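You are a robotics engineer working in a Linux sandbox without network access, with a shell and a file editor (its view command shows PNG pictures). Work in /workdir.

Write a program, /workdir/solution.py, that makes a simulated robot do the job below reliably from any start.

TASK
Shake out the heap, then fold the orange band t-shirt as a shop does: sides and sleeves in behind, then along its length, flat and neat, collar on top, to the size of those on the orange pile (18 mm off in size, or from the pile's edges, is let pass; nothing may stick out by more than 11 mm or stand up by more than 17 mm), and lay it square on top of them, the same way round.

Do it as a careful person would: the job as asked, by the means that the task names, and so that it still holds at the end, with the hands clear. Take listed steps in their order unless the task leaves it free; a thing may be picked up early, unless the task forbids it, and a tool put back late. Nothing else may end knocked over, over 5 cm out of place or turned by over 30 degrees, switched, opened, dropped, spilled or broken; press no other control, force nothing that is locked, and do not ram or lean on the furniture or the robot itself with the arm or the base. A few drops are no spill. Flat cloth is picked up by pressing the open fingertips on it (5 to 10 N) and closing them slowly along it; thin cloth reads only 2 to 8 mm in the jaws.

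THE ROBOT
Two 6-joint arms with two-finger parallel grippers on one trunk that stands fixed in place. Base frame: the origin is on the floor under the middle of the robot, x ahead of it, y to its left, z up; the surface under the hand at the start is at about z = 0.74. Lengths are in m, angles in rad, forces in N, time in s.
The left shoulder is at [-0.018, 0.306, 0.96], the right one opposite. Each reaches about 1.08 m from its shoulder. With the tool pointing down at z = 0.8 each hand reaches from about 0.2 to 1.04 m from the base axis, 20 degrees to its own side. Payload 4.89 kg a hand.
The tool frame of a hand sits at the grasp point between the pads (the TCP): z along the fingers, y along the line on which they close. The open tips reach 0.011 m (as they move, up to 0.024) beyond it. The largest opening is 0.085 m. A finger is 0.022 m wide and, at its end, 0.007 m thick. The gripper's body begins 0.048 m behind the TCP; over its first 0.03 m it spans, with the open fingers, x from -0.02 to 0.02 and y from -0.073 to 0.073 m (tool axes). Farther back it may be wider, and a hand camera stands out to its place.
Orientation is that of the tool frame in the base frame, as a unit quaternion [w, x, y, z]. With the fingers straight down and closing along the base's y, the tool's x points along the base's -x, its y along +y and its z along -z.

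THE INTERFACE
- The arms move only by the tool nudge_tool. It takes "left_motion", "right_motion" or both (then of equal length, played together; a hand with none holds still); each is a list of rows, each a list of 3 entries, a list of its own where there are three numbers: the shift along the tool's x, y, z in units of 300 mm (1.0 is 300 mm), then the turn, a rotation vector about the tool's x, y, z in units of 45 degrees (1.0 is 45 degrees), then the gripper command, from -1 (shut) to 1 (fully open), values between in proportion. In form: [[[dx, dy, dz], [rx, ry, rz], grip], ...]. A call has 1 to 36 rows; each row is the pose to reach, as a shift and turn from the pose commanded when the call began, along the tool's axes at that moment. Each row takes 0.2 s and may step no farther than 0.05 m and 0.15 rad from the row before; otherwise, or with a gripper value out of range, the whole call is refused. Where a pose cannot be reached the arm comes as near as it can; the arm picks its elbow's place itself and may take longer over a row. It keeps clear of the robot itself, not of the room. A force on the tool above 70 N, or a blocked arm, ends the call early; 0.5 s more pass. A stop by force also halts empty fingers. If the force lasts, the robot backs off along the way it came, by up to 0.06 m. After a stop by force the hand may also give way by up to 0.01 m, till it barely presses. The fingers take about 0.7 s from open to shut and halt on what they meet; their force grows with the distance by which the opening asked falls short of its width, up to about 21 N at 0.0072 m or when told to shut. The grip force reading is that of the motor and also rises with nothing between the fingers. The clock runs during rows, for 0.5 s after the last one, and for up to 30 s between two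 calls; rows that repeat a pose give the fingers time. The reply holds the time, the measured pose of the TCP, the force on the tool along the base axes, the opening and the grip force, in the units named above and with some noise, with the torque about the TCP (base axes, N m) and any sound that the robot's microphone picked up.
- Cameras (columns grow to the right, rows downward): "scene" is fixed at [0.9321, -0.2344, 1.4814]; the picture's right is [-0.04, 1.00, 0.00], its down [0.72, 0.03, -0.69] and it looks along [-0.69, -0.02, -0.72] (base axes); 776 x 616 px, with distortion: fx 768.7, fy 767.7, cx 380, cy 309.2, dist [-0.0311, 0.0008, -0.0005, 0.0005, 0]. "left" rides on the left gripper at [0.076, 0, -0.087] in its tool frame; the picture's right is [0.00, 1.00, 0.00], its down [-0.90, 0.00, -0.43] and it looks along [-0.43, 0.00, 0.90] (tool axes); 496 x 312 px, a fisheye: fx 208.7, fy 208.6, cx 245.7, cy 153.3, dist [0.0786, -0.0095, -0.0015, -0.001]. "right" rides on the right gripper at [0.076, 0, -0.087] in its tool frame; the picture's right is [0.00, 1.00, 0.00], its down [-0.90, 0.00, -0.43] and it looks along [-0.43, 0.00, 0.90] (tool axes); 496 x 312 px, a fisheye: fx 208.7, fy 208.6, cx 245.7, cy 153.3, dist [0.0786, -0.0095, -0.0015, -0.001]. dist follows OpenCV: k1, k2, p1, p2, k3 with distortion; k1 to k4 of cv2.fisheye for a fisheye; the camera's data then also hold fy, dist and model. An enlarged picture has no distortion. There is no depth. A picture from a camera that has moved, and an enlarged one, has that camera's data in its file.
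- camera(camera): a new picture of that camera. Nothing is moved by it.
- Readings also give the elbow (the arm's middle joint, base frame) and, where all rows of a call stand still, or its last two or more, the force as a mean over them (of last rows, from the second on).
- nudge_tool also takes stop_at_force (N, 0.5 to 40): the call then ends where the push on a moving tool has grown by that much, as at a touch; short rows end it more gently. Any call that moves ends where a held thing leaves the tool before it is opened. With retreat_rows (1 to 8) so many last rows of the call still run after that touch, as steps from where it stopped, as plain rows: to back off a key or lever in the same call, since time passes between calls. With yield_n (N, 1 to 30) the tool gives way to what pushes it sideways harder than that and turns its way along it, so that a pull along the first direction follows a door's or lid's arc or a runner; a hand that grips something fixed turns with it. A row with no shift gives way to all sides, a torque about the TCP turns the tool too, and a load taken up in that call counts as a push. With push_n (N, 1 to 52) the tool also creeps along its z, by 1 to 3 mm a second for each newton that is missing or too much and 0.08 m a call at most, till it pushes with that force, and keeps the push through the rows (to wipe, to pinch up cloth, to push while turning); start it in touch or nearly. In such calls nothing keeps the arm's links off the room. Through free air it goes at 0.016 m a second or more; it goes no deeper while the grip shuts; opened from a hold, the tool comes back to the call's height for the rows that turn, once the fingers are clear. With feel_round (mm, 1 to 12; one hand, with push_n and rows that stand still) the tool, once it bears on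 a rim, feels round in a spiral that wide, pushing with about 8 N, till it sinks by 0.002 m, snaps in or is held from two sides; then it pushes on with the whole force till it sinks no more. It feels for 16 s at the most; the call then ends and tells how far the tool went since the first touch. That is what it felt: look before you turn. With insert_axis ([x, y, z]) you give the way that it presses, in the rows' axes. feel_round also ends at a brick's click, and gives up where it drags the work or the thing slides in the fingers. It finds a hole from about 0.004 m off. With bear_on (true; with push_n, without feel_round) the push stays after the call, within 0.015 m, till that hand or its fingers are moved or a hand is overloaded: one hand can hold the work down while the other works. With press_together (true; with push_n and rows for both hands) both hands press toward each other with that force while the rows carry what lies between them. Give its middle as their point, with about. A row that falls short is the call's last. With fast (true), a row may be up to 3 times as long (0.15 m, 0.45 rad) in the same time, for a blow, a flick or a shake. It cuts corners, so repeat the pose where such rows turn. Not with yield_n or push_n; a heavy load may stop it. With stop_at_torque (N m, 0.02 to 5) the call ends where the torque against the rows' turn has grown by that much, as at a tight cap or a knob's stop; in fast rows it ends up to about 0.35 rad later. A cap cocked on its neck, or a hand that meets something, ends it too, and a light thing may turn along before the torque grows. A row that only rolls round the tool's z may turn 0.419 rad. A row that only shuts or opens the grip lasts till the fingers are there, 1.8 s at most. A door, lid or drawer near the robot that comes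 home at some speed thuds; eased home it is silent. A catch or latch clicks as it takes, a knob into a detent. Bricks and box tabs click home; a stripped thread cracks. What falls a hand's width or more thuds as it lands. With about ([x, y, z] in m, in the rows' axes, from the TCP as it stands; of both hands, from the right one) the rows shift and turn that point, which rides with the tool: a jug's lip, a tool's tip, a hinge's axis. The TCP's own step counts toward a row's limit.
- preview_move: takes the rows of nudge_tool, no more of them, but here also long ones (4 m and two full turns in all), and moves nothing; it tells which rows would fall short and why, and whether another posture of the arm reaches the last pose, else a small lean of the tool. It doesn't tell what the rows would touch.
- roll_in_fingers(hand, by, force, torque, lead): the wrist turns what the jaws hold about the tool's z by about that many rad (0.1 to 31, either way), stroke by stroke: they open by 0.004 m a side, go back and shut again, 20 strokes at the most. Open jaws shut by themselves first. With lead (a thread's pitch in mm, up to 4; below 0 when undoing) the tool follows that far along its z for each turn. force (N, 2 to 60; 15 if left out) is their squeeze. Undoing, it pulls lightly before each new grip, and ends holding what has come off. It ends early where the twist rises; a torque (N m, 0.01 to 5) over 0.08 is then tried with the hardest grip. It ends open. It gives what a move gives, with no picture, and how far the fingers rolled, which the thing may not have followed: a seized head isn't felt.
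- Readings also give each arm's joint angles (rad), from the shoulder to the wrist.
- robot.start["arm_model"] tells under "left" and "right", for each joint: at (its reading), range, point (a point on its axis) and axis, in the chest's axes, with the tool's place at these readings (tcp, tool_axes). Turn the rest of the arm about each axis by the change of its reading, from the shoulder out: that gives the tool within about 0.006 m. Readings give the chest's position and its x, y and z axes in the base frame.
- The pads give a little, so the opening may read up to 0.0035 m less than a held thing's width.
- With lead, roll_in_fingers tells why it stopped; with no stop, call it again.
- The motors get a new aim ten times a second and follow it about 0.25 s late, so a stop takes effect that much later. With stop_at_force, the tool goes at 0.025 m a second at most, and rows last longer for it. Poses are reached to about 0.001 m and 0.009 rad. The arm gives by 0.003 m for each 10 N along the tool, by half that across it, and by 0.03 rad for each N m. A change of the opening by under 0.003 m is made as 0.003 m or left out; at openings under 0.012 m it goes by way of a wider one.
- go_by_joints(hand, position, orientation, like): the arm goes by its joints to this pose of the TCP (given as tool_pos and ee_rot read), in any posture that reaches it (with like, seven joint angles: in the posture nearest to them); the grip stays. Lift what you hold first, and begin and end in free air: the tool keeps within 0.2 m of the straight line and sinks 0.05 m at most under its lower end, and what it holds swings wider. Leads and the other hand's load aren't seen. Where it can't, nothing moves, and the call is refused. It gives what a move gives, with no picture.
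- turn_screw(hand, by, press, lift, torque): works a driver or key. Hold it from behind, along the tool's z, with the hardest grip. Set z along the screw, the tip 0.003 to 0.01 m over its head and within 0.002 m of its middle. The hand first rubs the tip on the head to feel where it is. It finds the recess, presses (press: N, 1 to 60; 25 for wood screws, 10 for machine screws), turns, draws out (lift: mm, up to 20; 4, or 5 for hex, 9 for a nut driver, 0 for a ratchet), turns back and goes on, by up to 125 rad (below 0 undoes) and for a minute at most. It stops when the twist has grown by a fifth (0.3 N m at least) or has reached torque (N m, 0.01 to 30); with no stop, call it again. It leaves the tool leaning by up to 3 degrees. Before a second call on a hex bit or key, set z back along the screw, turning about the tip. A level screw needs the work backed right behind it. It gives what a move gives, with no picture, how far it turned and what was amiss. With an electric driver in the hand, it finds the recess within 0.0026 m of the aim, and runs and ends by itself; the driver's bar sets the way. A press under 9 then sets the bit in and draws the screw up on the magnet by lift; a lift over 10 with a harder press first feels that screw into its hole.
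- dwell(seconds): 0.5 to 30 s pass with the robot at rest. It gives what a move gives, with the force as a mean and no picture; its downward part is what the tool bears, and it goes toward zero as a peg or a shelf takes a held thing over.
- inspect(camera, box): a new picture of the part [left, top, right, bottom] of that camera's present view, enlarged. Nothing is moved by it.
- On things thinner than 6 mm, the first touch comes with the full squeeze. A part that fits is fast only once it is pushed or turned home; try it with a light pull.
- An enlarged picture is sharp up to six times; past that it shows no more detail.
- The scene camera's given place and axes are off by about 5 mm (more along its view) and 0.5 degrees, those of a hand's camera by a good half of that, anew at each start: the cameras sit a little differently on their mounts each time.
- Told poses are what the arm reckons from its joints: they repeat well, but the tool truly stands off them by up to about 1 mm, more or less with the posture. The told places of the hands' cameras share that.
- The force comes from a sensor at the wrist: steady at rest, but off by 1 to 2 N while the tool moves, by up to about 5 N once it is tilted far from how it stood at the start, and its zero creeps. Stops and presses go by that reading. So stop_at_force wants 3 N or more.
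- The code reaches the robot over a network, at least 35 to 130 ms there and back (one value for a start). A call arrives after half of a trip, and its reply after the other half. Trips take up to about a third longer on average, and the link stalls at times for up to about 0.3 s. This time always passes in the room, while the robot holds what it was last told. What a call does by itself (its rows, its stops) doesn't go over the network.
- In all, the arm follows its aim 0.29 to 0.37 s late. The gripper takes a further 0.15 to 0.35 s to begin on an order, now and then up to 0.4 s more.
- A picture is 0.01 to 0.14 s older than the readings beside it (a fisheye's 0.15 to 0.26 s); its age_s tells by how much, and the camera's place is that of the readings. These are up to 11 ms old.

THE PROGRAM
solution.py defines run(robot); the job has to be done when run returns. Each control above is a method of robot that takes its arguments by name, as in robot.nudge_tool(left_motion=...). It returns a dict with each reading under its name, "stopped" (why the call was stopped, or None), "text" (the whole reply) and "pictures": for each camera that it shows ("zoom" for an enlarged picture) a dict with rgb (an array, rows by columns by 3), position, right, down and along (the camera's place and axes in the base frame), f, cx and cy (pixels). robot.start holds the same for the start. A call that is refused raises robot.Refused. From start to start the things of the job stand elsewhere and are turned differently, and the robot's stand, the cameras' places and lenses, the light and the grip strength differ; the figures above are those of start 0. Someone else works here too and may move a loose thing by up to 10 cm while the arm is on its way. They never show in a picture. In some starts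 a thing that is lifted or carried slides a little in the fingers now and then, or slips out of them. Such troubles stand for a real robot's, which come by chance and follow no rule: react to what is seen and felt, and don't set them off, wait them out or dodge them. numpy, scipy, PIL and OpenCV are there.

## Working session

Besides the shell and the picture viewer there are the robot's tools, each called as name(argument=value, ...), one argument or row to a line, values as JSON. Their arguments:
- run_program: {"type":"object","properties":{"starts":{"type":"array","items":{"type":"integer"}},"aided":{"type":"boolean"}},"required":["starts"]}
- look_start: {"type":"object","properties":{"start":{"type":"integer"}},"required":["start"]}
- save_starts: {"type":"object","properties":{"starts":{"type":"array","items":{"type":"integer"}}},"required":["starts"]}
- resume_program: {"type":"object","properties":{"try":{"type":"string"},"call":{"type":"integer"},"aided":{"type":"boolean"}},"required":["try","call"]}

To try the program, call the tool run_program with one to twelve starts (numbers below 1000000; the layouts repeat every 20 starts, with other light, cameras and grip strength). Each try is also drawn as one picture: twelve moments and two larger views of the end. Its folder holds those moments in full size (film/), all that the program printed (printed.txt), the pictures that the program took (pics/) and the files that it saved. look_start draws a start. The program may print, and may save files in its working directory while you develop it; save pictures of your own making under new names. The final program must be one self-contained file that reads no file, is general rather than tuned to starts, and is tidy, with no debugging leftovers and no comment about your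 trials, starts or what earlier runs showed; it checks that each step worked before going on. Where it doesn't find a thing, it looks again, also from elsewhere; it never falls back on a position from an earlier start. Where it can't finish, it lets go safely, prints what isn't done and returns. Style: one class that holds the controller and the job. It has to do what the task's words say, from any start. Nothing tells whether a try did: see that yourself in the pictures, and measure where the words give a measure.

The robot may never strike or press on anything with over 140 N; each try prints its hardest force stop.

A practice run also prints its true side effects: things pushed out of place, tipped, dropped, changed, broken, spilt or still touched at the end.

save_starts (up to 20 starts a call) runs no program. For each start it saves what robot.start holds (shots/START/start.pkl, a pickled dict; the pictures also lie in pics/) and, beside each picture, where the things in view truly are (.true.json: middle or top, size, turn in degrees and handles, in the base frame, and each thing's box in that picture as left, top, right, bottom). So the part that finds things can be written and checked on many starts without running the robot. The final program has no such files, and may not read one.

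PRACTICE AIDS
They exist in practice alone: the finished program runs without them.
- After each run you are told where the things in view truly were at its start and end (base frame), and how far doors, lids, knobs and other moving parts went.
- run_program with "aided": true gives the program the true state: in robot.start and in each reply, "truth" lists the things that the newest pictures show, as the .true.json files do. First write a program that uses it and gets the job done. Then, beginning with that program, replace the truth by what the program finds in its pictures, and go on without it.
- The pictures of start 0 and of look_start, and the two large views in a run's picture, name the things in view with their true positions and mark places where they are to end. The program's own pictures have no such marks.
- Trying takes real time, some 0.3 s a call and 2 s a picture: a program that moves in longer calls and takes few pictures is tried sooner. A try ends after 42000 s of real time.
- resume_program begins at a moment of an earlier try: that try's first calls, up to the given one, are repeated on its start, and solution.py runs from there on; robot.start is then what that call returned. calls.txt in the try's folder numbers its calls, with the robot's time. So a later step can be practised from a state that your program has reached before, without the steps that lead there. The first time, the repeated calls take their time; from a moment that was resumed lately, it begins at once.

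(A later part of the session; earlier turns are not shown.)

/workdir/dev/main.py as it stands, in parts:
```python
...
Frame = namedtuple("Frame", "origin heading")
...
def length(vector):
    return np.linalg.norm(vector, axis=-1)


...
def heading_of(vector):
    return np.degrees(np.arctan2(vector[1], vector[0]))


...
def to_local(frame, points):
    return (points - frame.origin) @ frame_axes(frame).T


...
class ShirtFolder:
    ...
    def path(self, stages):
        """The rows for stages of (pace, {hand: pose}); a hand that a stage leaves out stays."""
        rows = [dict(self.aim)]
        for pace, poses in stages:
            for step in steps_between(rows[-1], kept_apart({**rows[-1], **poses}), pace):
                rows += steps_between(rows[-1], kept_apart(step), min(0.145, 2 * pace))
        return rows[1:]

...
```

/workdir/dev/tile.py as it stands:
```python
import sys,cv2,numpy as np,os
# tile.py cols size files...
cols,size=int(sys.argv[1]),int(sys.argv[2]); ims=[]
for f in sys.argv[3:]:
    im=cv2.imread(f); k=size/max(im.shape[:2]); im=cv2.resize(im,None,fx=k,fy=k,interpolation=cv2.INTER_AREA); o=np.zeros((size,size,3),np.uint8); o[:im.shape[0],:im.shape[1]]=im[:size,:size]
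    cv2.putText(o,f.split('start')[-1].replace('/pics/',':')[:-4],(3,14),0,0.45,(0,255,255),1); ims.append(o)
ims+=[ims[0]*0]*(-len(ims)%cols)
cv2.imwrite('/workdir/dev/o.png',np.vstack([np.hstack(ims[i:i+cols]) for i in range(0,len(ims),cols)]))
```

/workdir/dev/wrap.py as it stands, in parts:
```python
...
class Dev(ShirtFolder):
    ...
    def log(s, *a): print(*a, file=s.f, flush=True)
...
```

View /workdir/dev/o1.png

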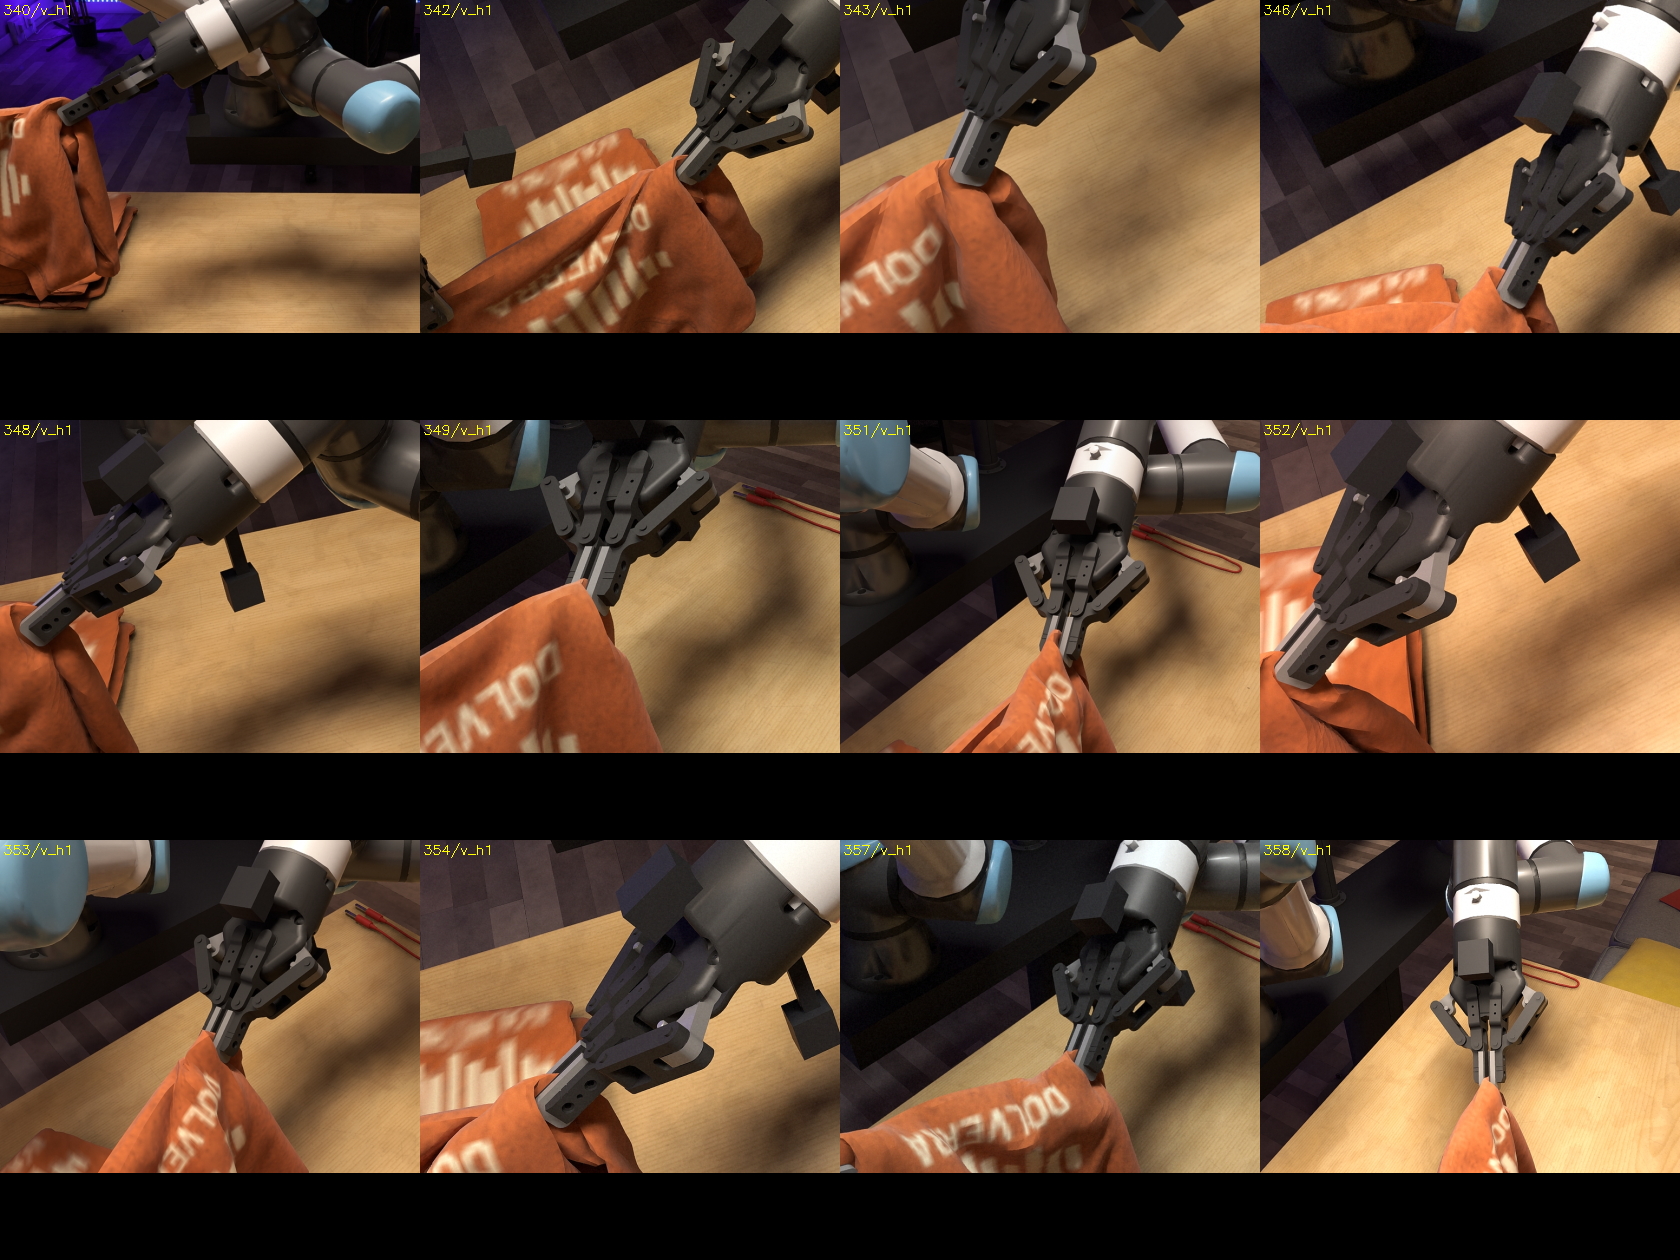

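View /workdir/dev/o2.png

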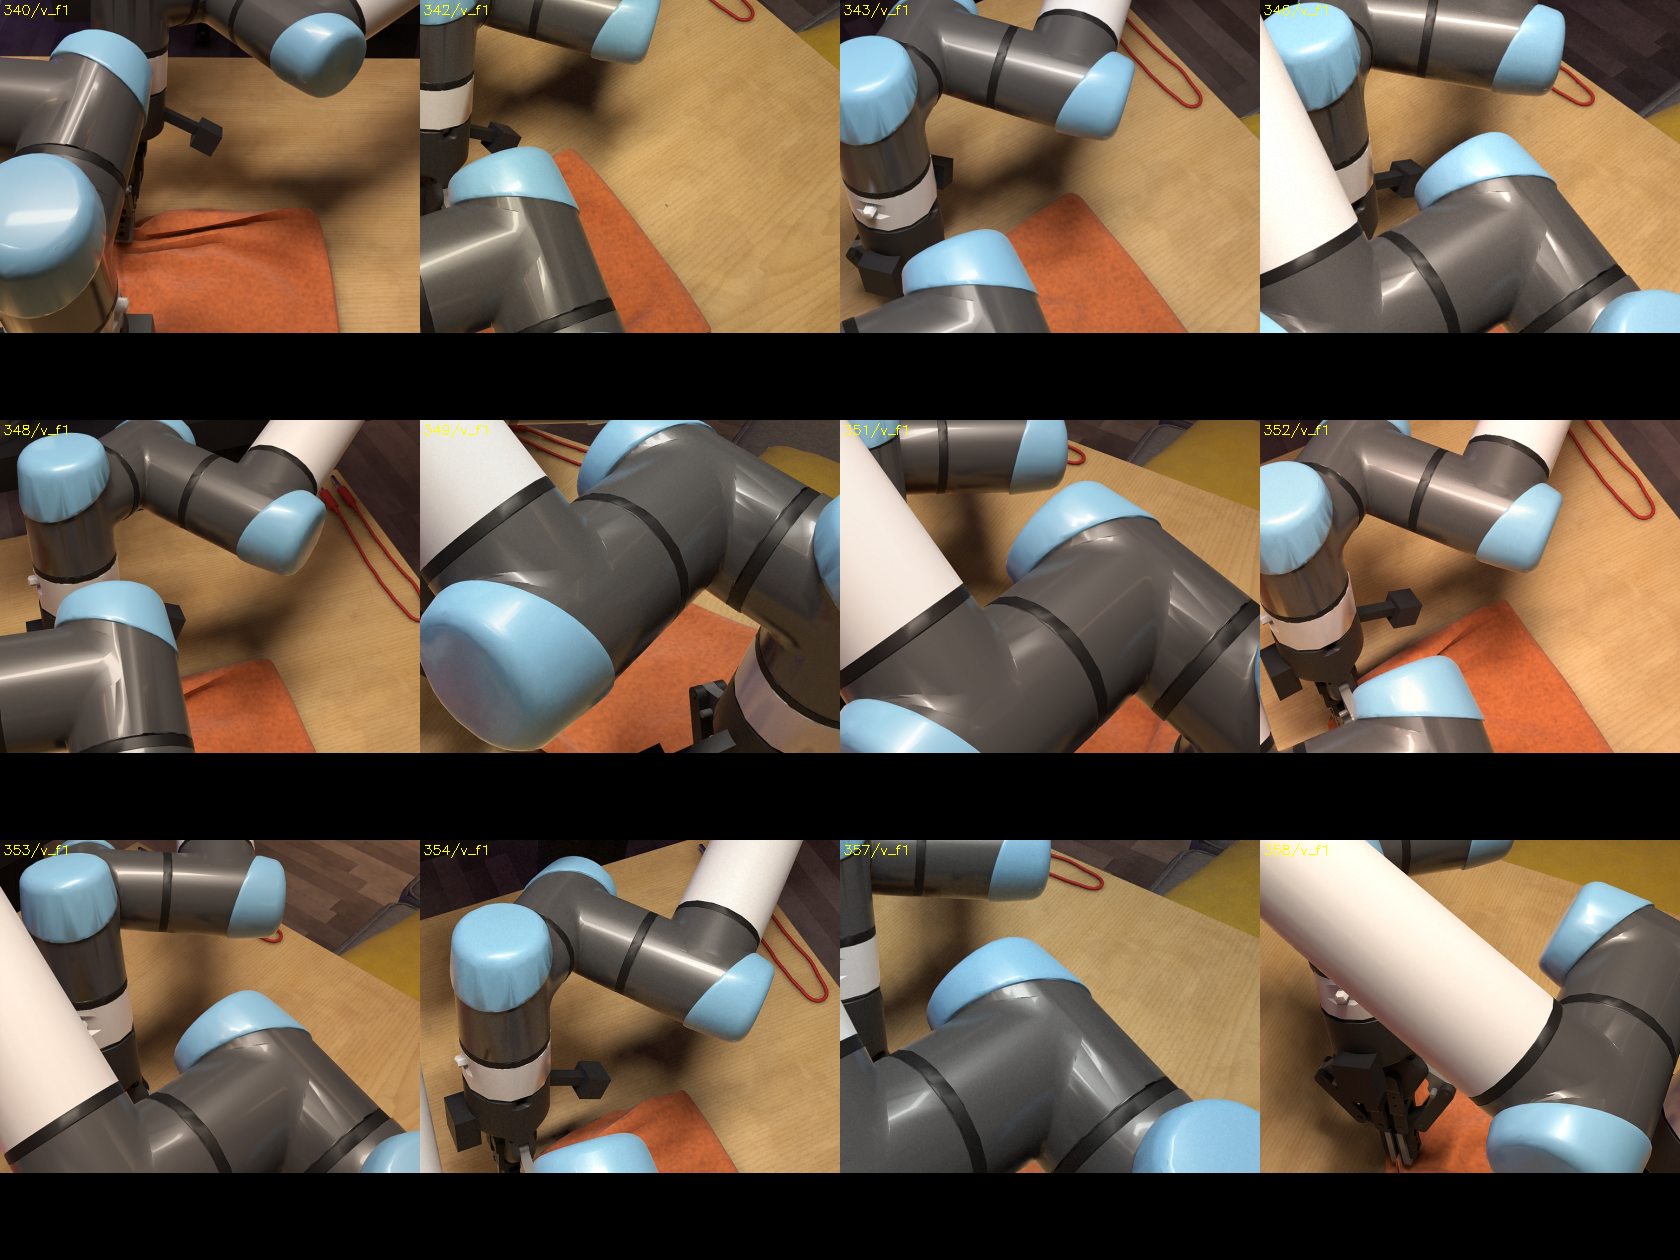

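View /workdir/dev/o3.png

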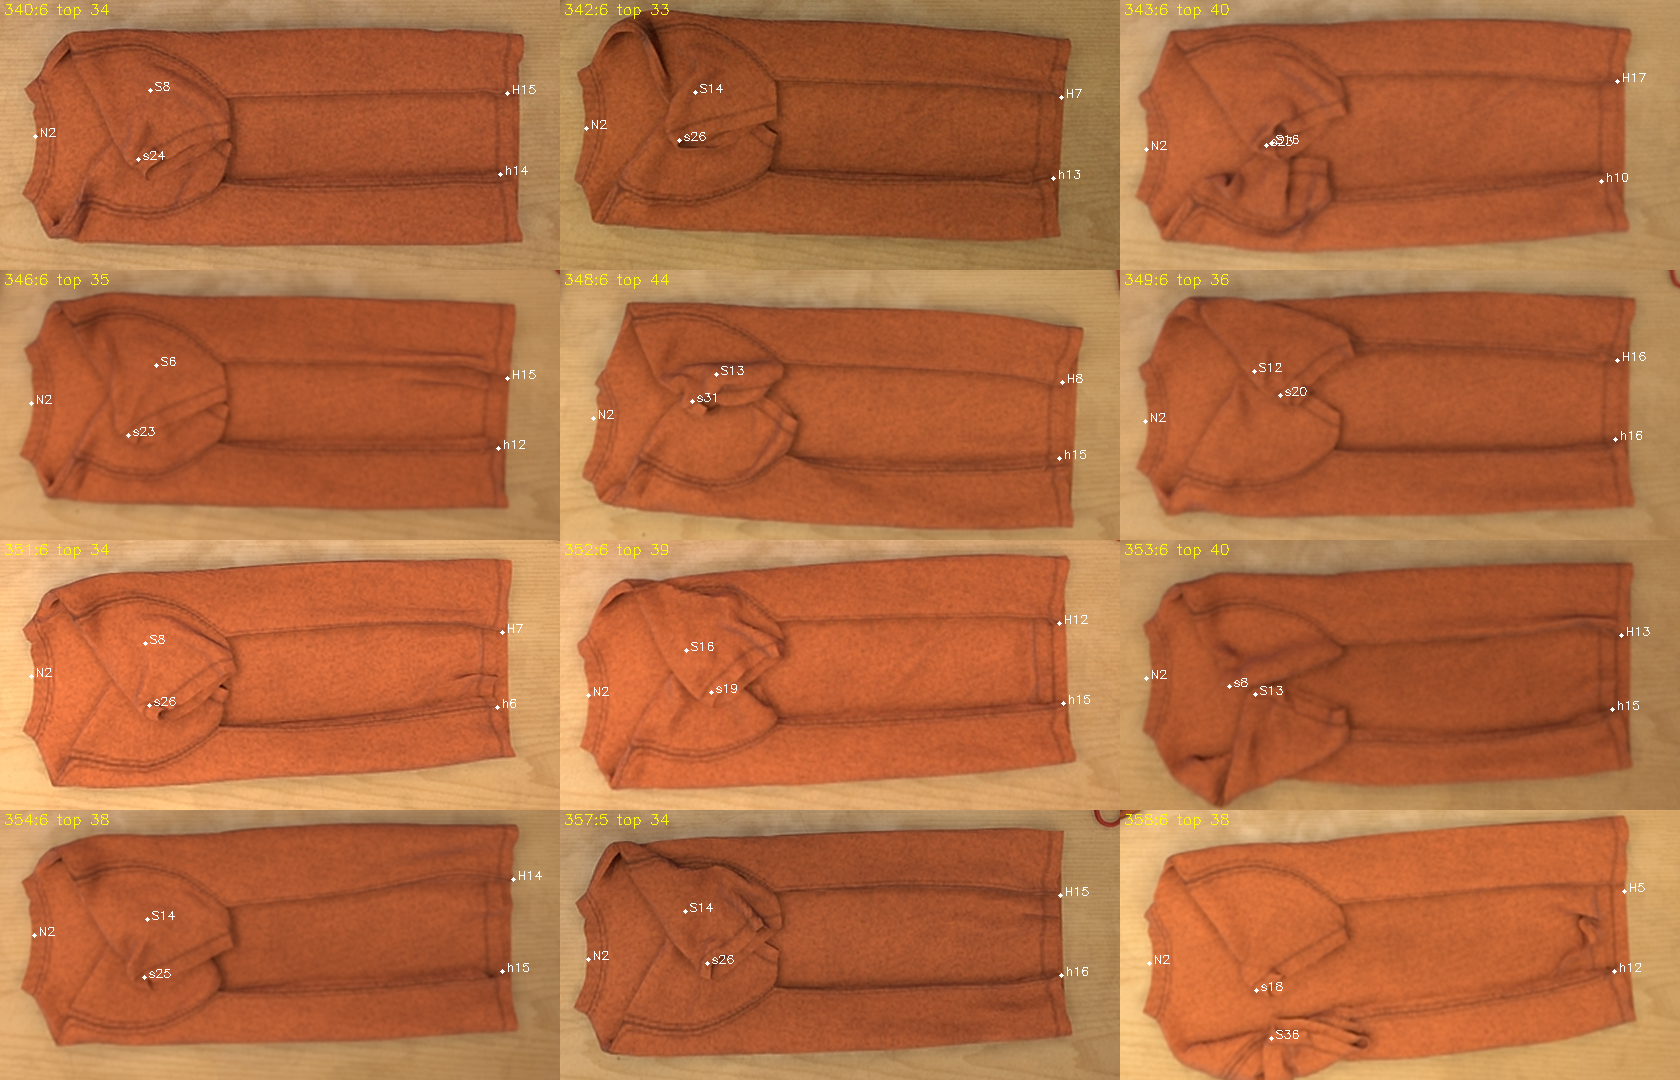

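```bash
cd /workdir; cat > dev/t16.py <<'E'
import sys,glob,json,numpy as np,re
sys.path.insert(0,'/workdir/dev')
import main as M
for d in sorted(glob.glob(f'/workdir/runs/{sys.argv[1]}_start*')):
    L=open(d+'/log.txt').read().split('\n'); out=[d[-3:]]
    for act in ('fold_side','fold_length'):
        ls=[l for l in L if l.startswith('    ==') and l.split()[2]==act]
        if not ls: continue
        T=json.loads(ls[-1][ls[-1].index('{'):]); c=np.array(T['corners'])[:,:2]; N=np.array(T['neck'][:2])
        if act=='fold_side': head=M.heading_of(N-np.mean(T['own_corners'][:2],0)[:2])
        F=M.Frame(N,head); mm=lambda P:str(np.round(1000*np.c_[M.to_local(F,np.array(P)[:,:2]),np.array(P)[:,2]-0.74]).astype(int).tolist()).replace(', ',',')
        out+=[act[5],mm(T['own_corners'][:2])]
    for l in L:
        if 'HELD' in l or 'RESULT' in l: out+=[l.split()[0][0], re.search(r'HhN (\S+)',l).group(1)]
    print(*out)
E
python3 dev/t16.py 014; python3 dev/t16.py 012; python3 dev/crop.py 014 fold_length 4 0.16 0.16 0.015 0.0008
```

```text
340 s [[-40,-472,15],[40,-465,14]] l [[-106,-10,2],[131,-18,6]] H [[170,168,72],[-90,184,112],[38,190,66]] H [[166,64,-39],[-111,82,3],[25,113,2]] R [[166,64,-39],[-111,82,0],[25,113,2]]
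342 s [[-41,-474,7],[41,-468,13]] l [[-96,-13,9],[102,-16,14]] H [[115,162,48],[-120,110,47],[-2,165,19]] H [[137,102,-31],[-118,69,-12],[-3,130,-5]] R [[139,102,-30],[-116,69,-15],[-2,131,-7]]
343 s [[-50,-473,17],[50,-453,10]] l [[-65,-31,7],[59,-53,19]] H [[85,128,48],[-98,109,80],[-7,132,23]] H [[107,91,0],[-148,30,-32],[21,127,0]] R [[106,92,-3],[-148,30,-31],[22,126,-1]]
346 s [[-35,-475,15],[35,-468,12]] l [[-73,-12,10],[97,-20,13]] H [[165,119,51],[-42,181,117],[34,204,90]] H [[139,58,-39],[-77,82,12],[12,102,33]] R [[139,58,-39],[-80,81,13],[11,104,25]]
348 s [[-38,-469,8],[38,-466,15]] l [[-103,-20,2],[85,-18,8]] H [[160,142,53],[-72,153,84],[16,180,47]] H [[149,79,-30],[-108,78,9],[10,125,0]] R [[150,79,-30],[-110,79,7],[10,126,-1]]
349 s [[-39,-474,16],[39,-469,16]] l [[-60,-18,13],[46,-18,6]] H [[103,122,49],[-84,169,78],[31,172,43]] H [[115,79,-2],[-131,65,-39],[29,124,2]] R [[115,79,-5],[-131,65,-39],[30,125,2]]
351 s [[-37,-472,7],[37,-466,6]] l [[-75,3,4],[111,-29,12]] H [[144,164,46],[-75,191,111],[57,178,49]] H [[155,102,-30],[-105,76,3],[45,124,-2]] R [[154,100,-29],[-106,76,-3],[45,124,-2]]
352 s [[-40,-475,12],[40,-473,15]] l [[-96,-14,6],[104,-19,12]] H [[119,121,46],[-125,119,72],[8,156,37]] H [[141,75,-39],[-104,41,-32],[6,131,-1]] R [[141,75,-39],[-104,41,-32],[6,131,-3]]
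353 s [[-37,-476,13],[37,-466,15]] l [[-40,-19,10],[96,-36,15]] H [[94,172,53],[-131,164,81],[15,197,34]] H [[104,106,-2],[-127,50,-39],[25,118,2]] R [[104,106,-3],[-127,50,-39],[25,118,2]]
354 s [[-46,-480,14],[46,-467,15]] l [[-102,-7,2],[102,-28,9]] H [[164,151,56],[-84,133,97],[41,169,50]] H [[159,70,-33],[-110,48,-15],[34,130,-2]] R [[158,69,-33],[-110,48,-15],[34,130,-4]]
357 s [[-40,-475,15],[40,-472,16]] l [[-58,6,5],[45,-4,7]] H [[144,129,38],[-57,194,91],[34,172,73]] H [[139,77,-39],[-115,96,-5],[3,99,4]] R [[140,76,-39],[-121,94,-5],[4,100,2]]
358 s [[-40,-479,5],[40,-463,12]] l [[-75,-6,12],[119,-33,8]] H [[99,152,37],[-134,119,52],[18,159,25]] H [[130,112,-17],[-113,61,-39],[39,121,1]] R [[139,107,-28],[-113,61,-39],[41,119,1]]Traceback (most recent call last):
  File "/workdir/dev/t16.py", line 14, in <module>
    if 'HELD' in l or 'RESULT' in l: out+=[l.split()[0][0], re.search(r'HhN (\S+)',l).group(1)]
                                                            ^^^^^^^^^^^^^^^^^^^^^^^^^^^^^^^
AttributeError: 'NoneType' object has no attribute 'group'
```

View /workdir/dev/o.png

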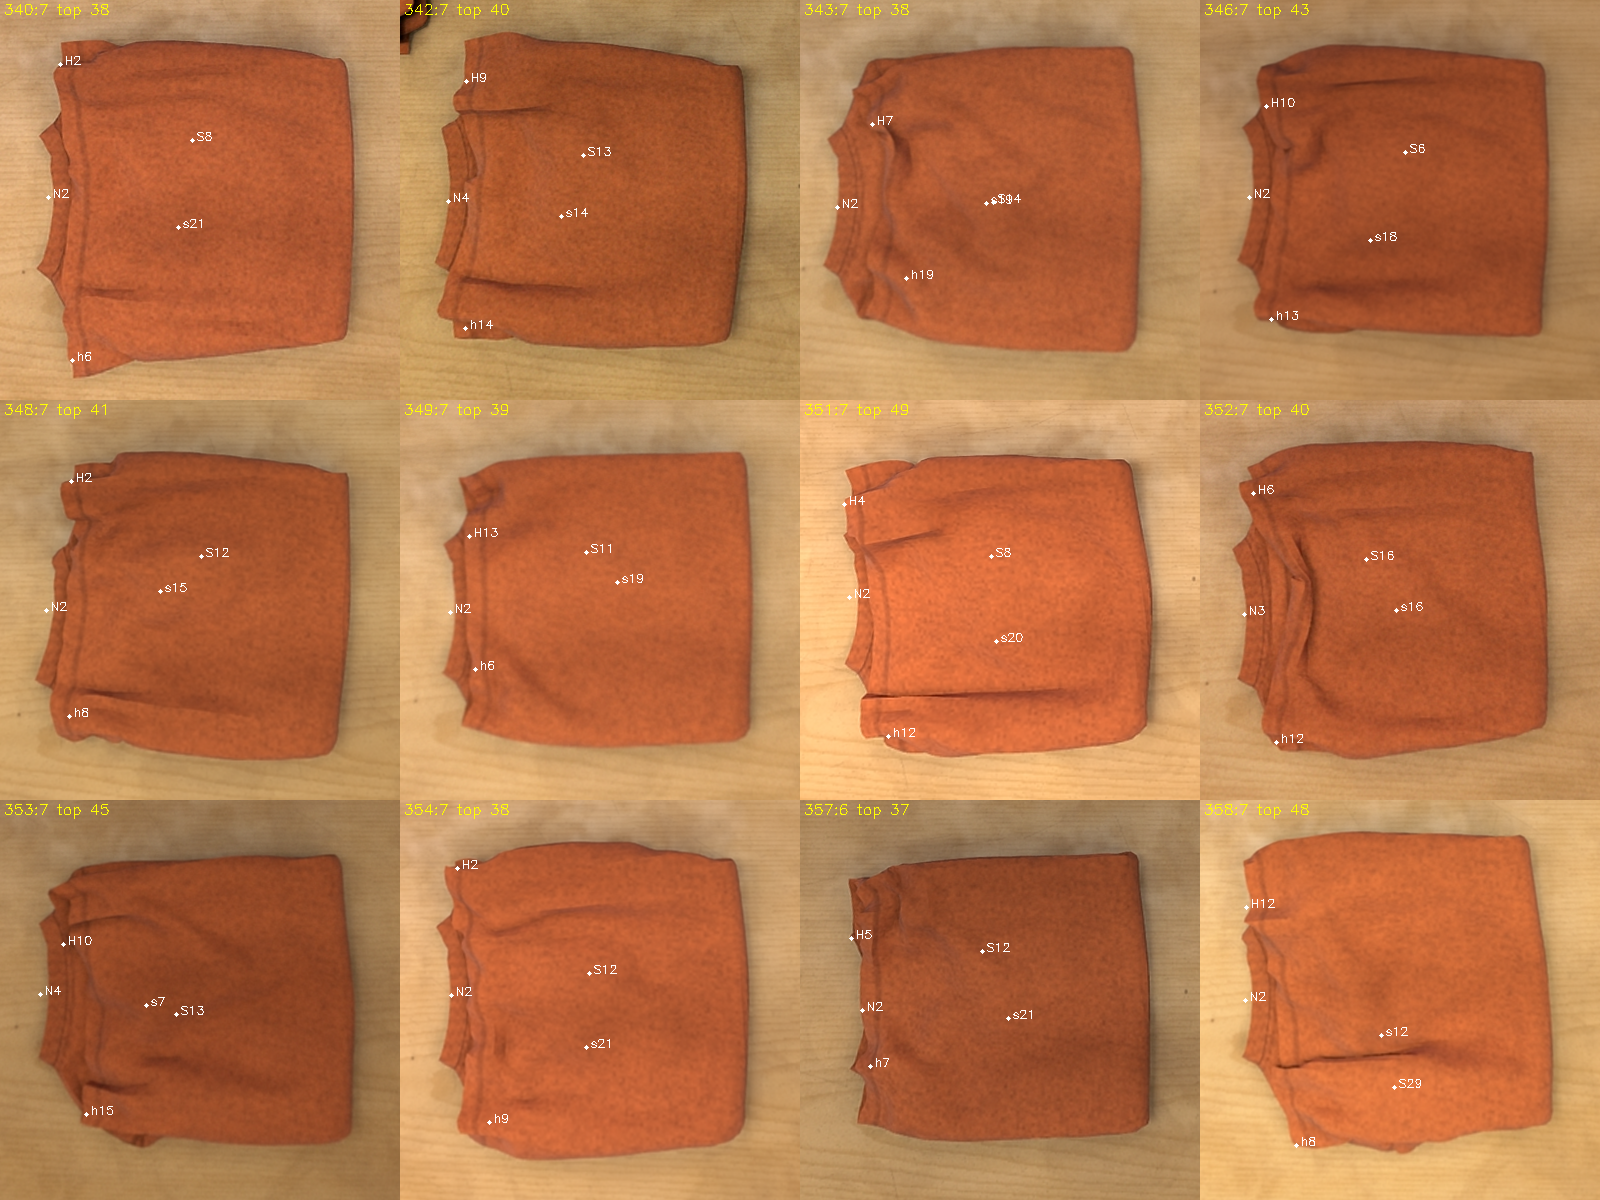

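```bash
cd /workdir; for d in runs/012_start*; do echo ${d: -3} $(grep cfg $d/log.txt | cut -c1-150); grep -E "HELD|RESULT" $d/log.txt | sed 's/pile .*//' | cut -c1-200; done | head -50; sed -n '/def fold_length/,/# ----.*the job/p' dev/main_012.py
```

```text
320 cfg {'SWING': (0.11, -0.48, 0.11), 'BITE': 0.024, 'FOLD_LEAN': 0, 'SWEEP': 0, 'EDGE_BITE': 0.035, 'EDGE_STEP': 0.004, 'LAY_LEAN': 10, 'FLAWS': (0.03,
    RESULT [[103, -118], [-91, -107], [-62, 130], [143, 54]] top 0.042 neck [ -7. 112.]
321 cfg {'SWING': (0.05, -0.52, 0.05), 'BITE': 0.03, 'FOLD_LEAN': 0, 'SWEEP': 0, 'EDGE_BITE': 0.048, 'EDGE_STEP': 0.007, 'LAY_LEAN': 10, 'FLAWS': (0.03, 0
    RESULT [[111, -100], [-96, -104], [-73, 121], [126, 107]] top 0.037 neck [ 17. 123.]
322 cfg {'SWING': (0.075, -0.5, 0.075), 'BITE': 0.024, 'FOLD_LEAN': 25, 'SWEEP': 0, 'EDGE_BITE': 0.048, 'EDGE_STEP': 0.004, 'LAY_LEAN': 30, 'FLAWS': (0.03
323 cfg {'SWING': (0.11, -0.48, 0.11), 'BITE': 0.03, 'FOLD_LEAN': 25, 'SWEEP': 0, 'EDGE_BITE': 0.048, 'EDGE_STEP': 0.007, 'LAY_LEAN': 30, 'FLAWS': (0.03,
324 cfg {'SWING': (0.05, -0.52, 0.05), 'BITE': 0.024, 'FOLD_LEAN': 0, 'SWEEP': 0.03, 'EDGE_BITE': 0.035, 'EDGE_STEP': 0.004, 'LAY_LEAN': 10, 'FLAWS': (0.0
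325 cfg {'SWING': (0.075, -0.5, 0.075), 'BITE': 0.03, 'FOLD_LEAN': 0, 'SWEEP': 0.03, 'EDGE_BITE': 0.035, 'EDGE_STEP': 0.007, 'LAY_LEAN': 10, 'FLAWS': (0.0
326 cfg {'SWING': (0.11, -0.48, 0.11), 'BITE': 0.024, 'FOLD_LEAN': 25, 'SWEEP': 0.03, 'EDGE_BITE': 0.035, 'EDGE_STEP': 0.004, 'LAY_LEAN': 30, 'FLAWS': (0.
    RESULT [[-66, -99], [0, 135], [204, 40], [129, -97]] top 0.046 neck [ 85. 123.]
327 cfg {'SWING': (0.05, -0.52, 0.05), 'BITE': 0.03, 'FOLD_LEAN': 25, 'SWEEP': 0.03, 'EDGE_BITE': 0.048, 'EDGE_STEP': 0.007, 'LAY_LEAN': 30, 'FLAWS': (0.0
328 cfg {'SWING': (0.075, -0.5, 0.075), 'BITE': 0.024, 'FOLD_LEAN': 0, 'SWEEP': 0.03, 'EDGE_BITE': 0.048, 'EDGE_STEP': 0.004, 'LAY_LEAN': 10, 'FLAWS': (0.
329 cfg {'SWING': (0.11, -0.48, 0.11), 'BITE': 0.03, 'FOLD_LEAN': 0, 'SWEEP': 0.03, 'EDGE_BITE': 0.048, 'EDGE_STEP': 0.007, 'LAY_LEAN': 10, 'FLAWS': (0.03
    RESULT [[102, -88], [-95, -106], [-63, 147], [110, 110]] top 0.045 neck [ -8. 133.]
330 cfg {'SWING': (0.05, -0.52, 0.05), 'BITE': 0.024, 'FOLD_LEAN': 25, 'SWEEP': 0, 'EDGE_BITE': 0.035, 'EDGE_STEP': 0.004, 'LAY_LEAN': 30, 'FLAWS': (0.03,
    RESULT [[104, -111], [-101, -117], [-63, 111], [130, 92]] top 0.039 neck [  9. 106.]
331 cfg {'SWING': (0.075, -0.5, 0.075), 'BITE': 0.03, 'FOLD_LEAN': 25, 'SWEEP': 0, 'EDGE_BITE': 0.035, 'EDGE_STEP': 0.007, 'LAY_LEAN': 30, 'FLAWS': (0.03,
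    RESULT [[113, -107], [-89, -113], [-40, 110], [159, 98]] top 0.036 neck [ 33. 107.]
    def fold_length(self):
        """Folds the hem up to the shoulders."""
        back, across = -direction(self.frame.heading), direction(self.frame.heading + 90)
        grabs = {}
        for hand, side, inward in (("left", -1, 14), ("right", 1, 10)):
            u = to_local(self.frame, edge_at(self.shirt, self.frame, (side, 0), 0.04))[0] - side * 0.02
            grabs[hand] = grab_at(hand, edge_at(self.shirt, self.frame, (0, -1), u), back, self.BITE + 0.004,
                                  -side * inward * across, 0.003)
        collar = to_local(self.frame, self.shirt.rim)[:, 1].max()
        self.turn_over(grabs, to_world(self.frame, (0, collar - 0.243)), {hand: 0.02 for hand in SIGN}, 14)
        self.let_go({hand: -back for hand in SIGN})
        self.survey(0.012)
        self.frame, size = fit_box(self.shirt.rim, self.frame.heading)
        self.require(np.abs(size - (0.21, 0.235)).max() < 0.014, "the folded shirt is not the size of the pile")

    # ------------------------------------------------------------ stacking

    def stack(self):
        """Lifts the shirt by its fold and lays it over, collar up, on the pile."""
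        self.find_pile()
        frame, size = fit_box(self.shirt.rim, self.frame.heading)
        back, across = -direction(frame.heading), direction(frame.heading + 90)
        grabs = {hand: grab_at(hand, edge_at(self.shirt, frame, (0, -1), side * (size[0] / 2 - 0.018)), back,
                               self.EDGE_BITE, -side * inward * across, self.EDGE_STEP, -90)
                 for hand, side, inward in (("left", -1, 18), ("right", 1, 10))}
        self.hover(VIEWPOINTS[0], 0.3)
        middle, heading, span = self.pinch_pair(grabs)
        u, v = to_local(frame, middle)
        goal = to_world(self.pile, (-u, v))
        to_heading = self.pile.heading + 90 - (heading - nearest_angle(frame.heading - 90, heading))
        ahead = direction(self.pile.heading)
        drop = size[1] / 2 - v

        # The way in swings to the left as far as the left arm's reach needs.
        for slant in range(0, 46, 2):
            way_in = direction(self.pile.heading + slant)
            if length(goal + self.RUN_IN * way_in + span / 2 * direction(to_heading) - SHOULDER["left"][:2]) < 1.055:
                break
        high = PILE_TOP + drop + 0.03
        start, over = middle - 0.5 * drop * back, goal + self.RUN_IN * way_in
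        self.move((GENTLE, self.pair(middle, 0.03, heading, span, (14, 14))),
                  (GENTLE, self.pair(middle - 0.15 * drop * back, 0.6 * drop, heading, span, (14, 14))),
                  (GENTLE, self.pair(start, high, heading, span, (14, 14))),
                  *[(GENTLE, self.pair(start + part * (over - start), high, heading + part * (to_heading - heading), span, (14, 14)))
                    for part in (0.33, 0.66, 1)])
        self.still_holding(SIGN)
        low = PILE_TOP + 0.008
        leans = np.array([self.LEFT_LEAN, self.LAY_LEAN])
        self.move(*[(GENTLE, self.pair(goal + left * way_in, height, to_heading, span, (14, 14), part * leans))
                    for left, height, part in ((self.RUN_IN - 0.03, high - 0.03, 0), (0.08, low + 0.05, 0.7),
                                               (0.025, low + 0.012, 1), (0, low, 1))])
        self.still_holding(SIGN)
        self.let_go({hand: -ahead for hand in SIGN}, 0.005, 0.05)
        self.move((STEADY, {hand: pose._replace(place=pose.place + (0.07, 0.01, 0.06)) for hand, pose in self.aim.items()}))
        self.shirt = self.look_down(self.pile.origin, 0.05)

    # ------------------------------------------------------------ the job
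```

```bash
cd /workdir; ls runs/012_start320; python3 dev/tile.py 4 420 runs/012_start*/v_top.png
```

```text
calls.txt
film
film.png
log.txt
pics
printed.txt
solution.py
v_0.png
v_1.png
v_2.png
v_3.png
v_4.png
v_5.png
v_6.png
v_7.png
v_8.png
v_P.png
v_h1.png
v_h2.png
v_o90.png
v_top.png
```

View /workdir/dev/o.png

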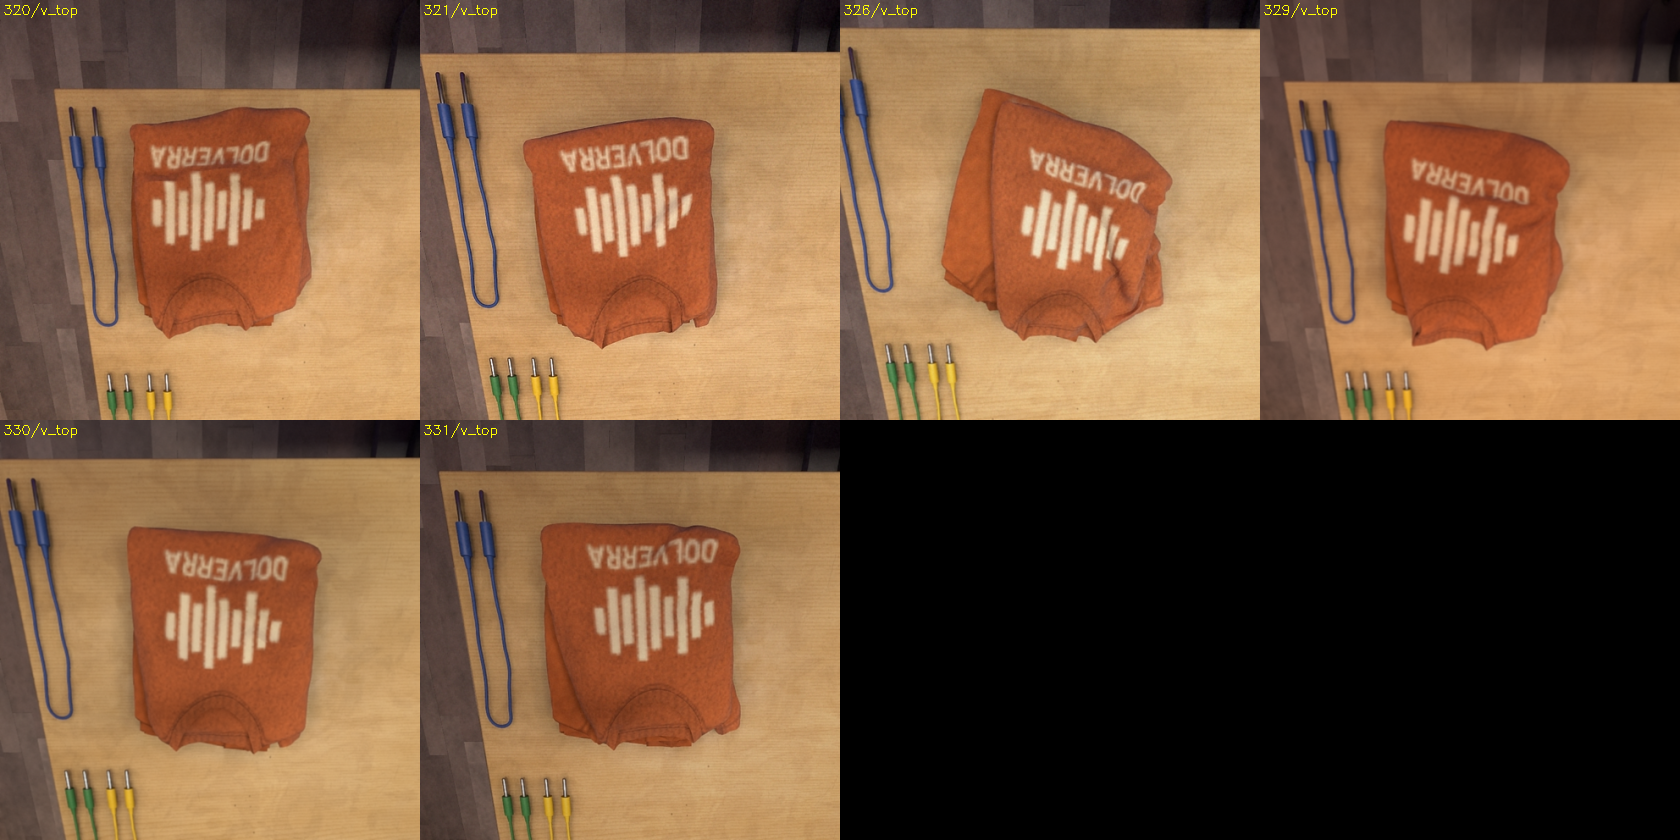

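```bash
cd /workdir; cat > dev/t16.py <<'E'
import sys,glob,json,numpy as np,re
sys.path.insert(0,'/workdir/dev')
import main as M
for d in sorted(glob.glob(f'/workdir/runs/{sys.argv[1]}_start*')):
    L=open(d+'/log.txt').read().split('\n'); out=[d[-3:]]
    for act in ('fold_side','fold_length','stack'):
        ls=[l for l in L if l.startswith('    ==') and l.split()[2]==act]
        if not ls: continue
        T=json.loads(ls[-1][ls[-1].index('{'):]); c=np.array(T['corners'])[:,:2]; N=np.array(T['neck'][:2])
        if act=='fold_side': head=M.heading_of(N-np.mean(T['own_corners'][:2],0)[:2])
        if act=='stack':
            o=np.argsort(-M.length(c-N)); head=M.heading_of(N-c[o[:2]].mean(0))
        F=M.Frame(N,head); mm=lambda P:str(np.round(1000*np.c_[M.to_local(F,np.array(P)[:,:2]),np.array(P)[:,2]-0.74]).astype(int).tolist()).replace(', ',',')
        out+=[act[-4:],mm(T['own_corners'][:2+2*(act!='fold_length')])]
    print(*out)
E
python3 dev/t16.py 012; python3 dev/tile.py 4 420 runs/012_start*/v_h1.png; cp dev/o.png dev/o1.png;  python3 dev/crop.py 012 fold_length 4 0.16 0.16 0.015 0.0008
```

```text
320 side [[-48,-467,9],[48,-473,20],[-15,-85,9],[-35,-68,20]] ngth [[-72,12,2],[45,20,17]] tack [[112,-40,47],[-43,6,51],[27,-88,61],[50,-87,53]]
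321 side [[-49,-473,18],[49,-467,12],[-33,-121,14],[16,-100,20]] ngth [[-51,20,20],[48,13,12]] tack [[80,-1,47],[-43,-7,53],[36,-107,59],[-17,-125,47]]
322 side [[-41,-473,14],[41,-472,15],[-22,-140,12],[-32,-88,5]] ngth [[-36,17,7],[58,15,3]]
323 side [[-40,-449,13],[40,-435,15],[-20,-54,16],[22,-75,31]] ngth [[-49,16,21],[38,-7,25]]
324 side [[-37,-469,15],[37,-464,8],[-39,-105,14],[10,-132,14]] ngth [[-38,40,2],[46,20,6]]
325 side [[-34,-481,9],[34,-457,8],[13,-157,12],[35,-102,14]] ngth [[-29,53,11],[68,18,3]]
326 side [[-33,-453,12],[33,-446,14],[17,-62,12],[30,-102,36]] ngth [[-43,13,18],[47,-1,24]] tack [[98,-37,2],[-37,-50,52],[-3,-83,66],[-2,-120,52]]
327 side [[-42,-471,18],[42,-470,15],[-46,-116,11],[-1,-94,13]] ngth [[-65,35,2],[35,27,5]]
328
329 side [[-40,-456,14],[40,-461,14],[-20,-69,5],[-33,-71,17]] ngth [[-71,-9,17],[36,-12,18]] tack [[109,-49,42],[-18,-36,49],[17,-90,66],[32,-102,64]]
330 side [[-38,-476,15],[38,-467,11],[-35,-127,8],[13,-114,15]] ngth [[-45,39,3],[46,18,3]] tack [[91,4,46],[-38,-8,47],[35,-113,57],[-7,-106,52]]
331 side [[-45,-478,14],[45,-461,13],[-11,-156,7],[46,-122,22]] ngth [[-36,52,5],[67,23,2]] tack [[100,16,15],[-50,-24,57],[36,-125,52],[-14,-115,53]]
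```

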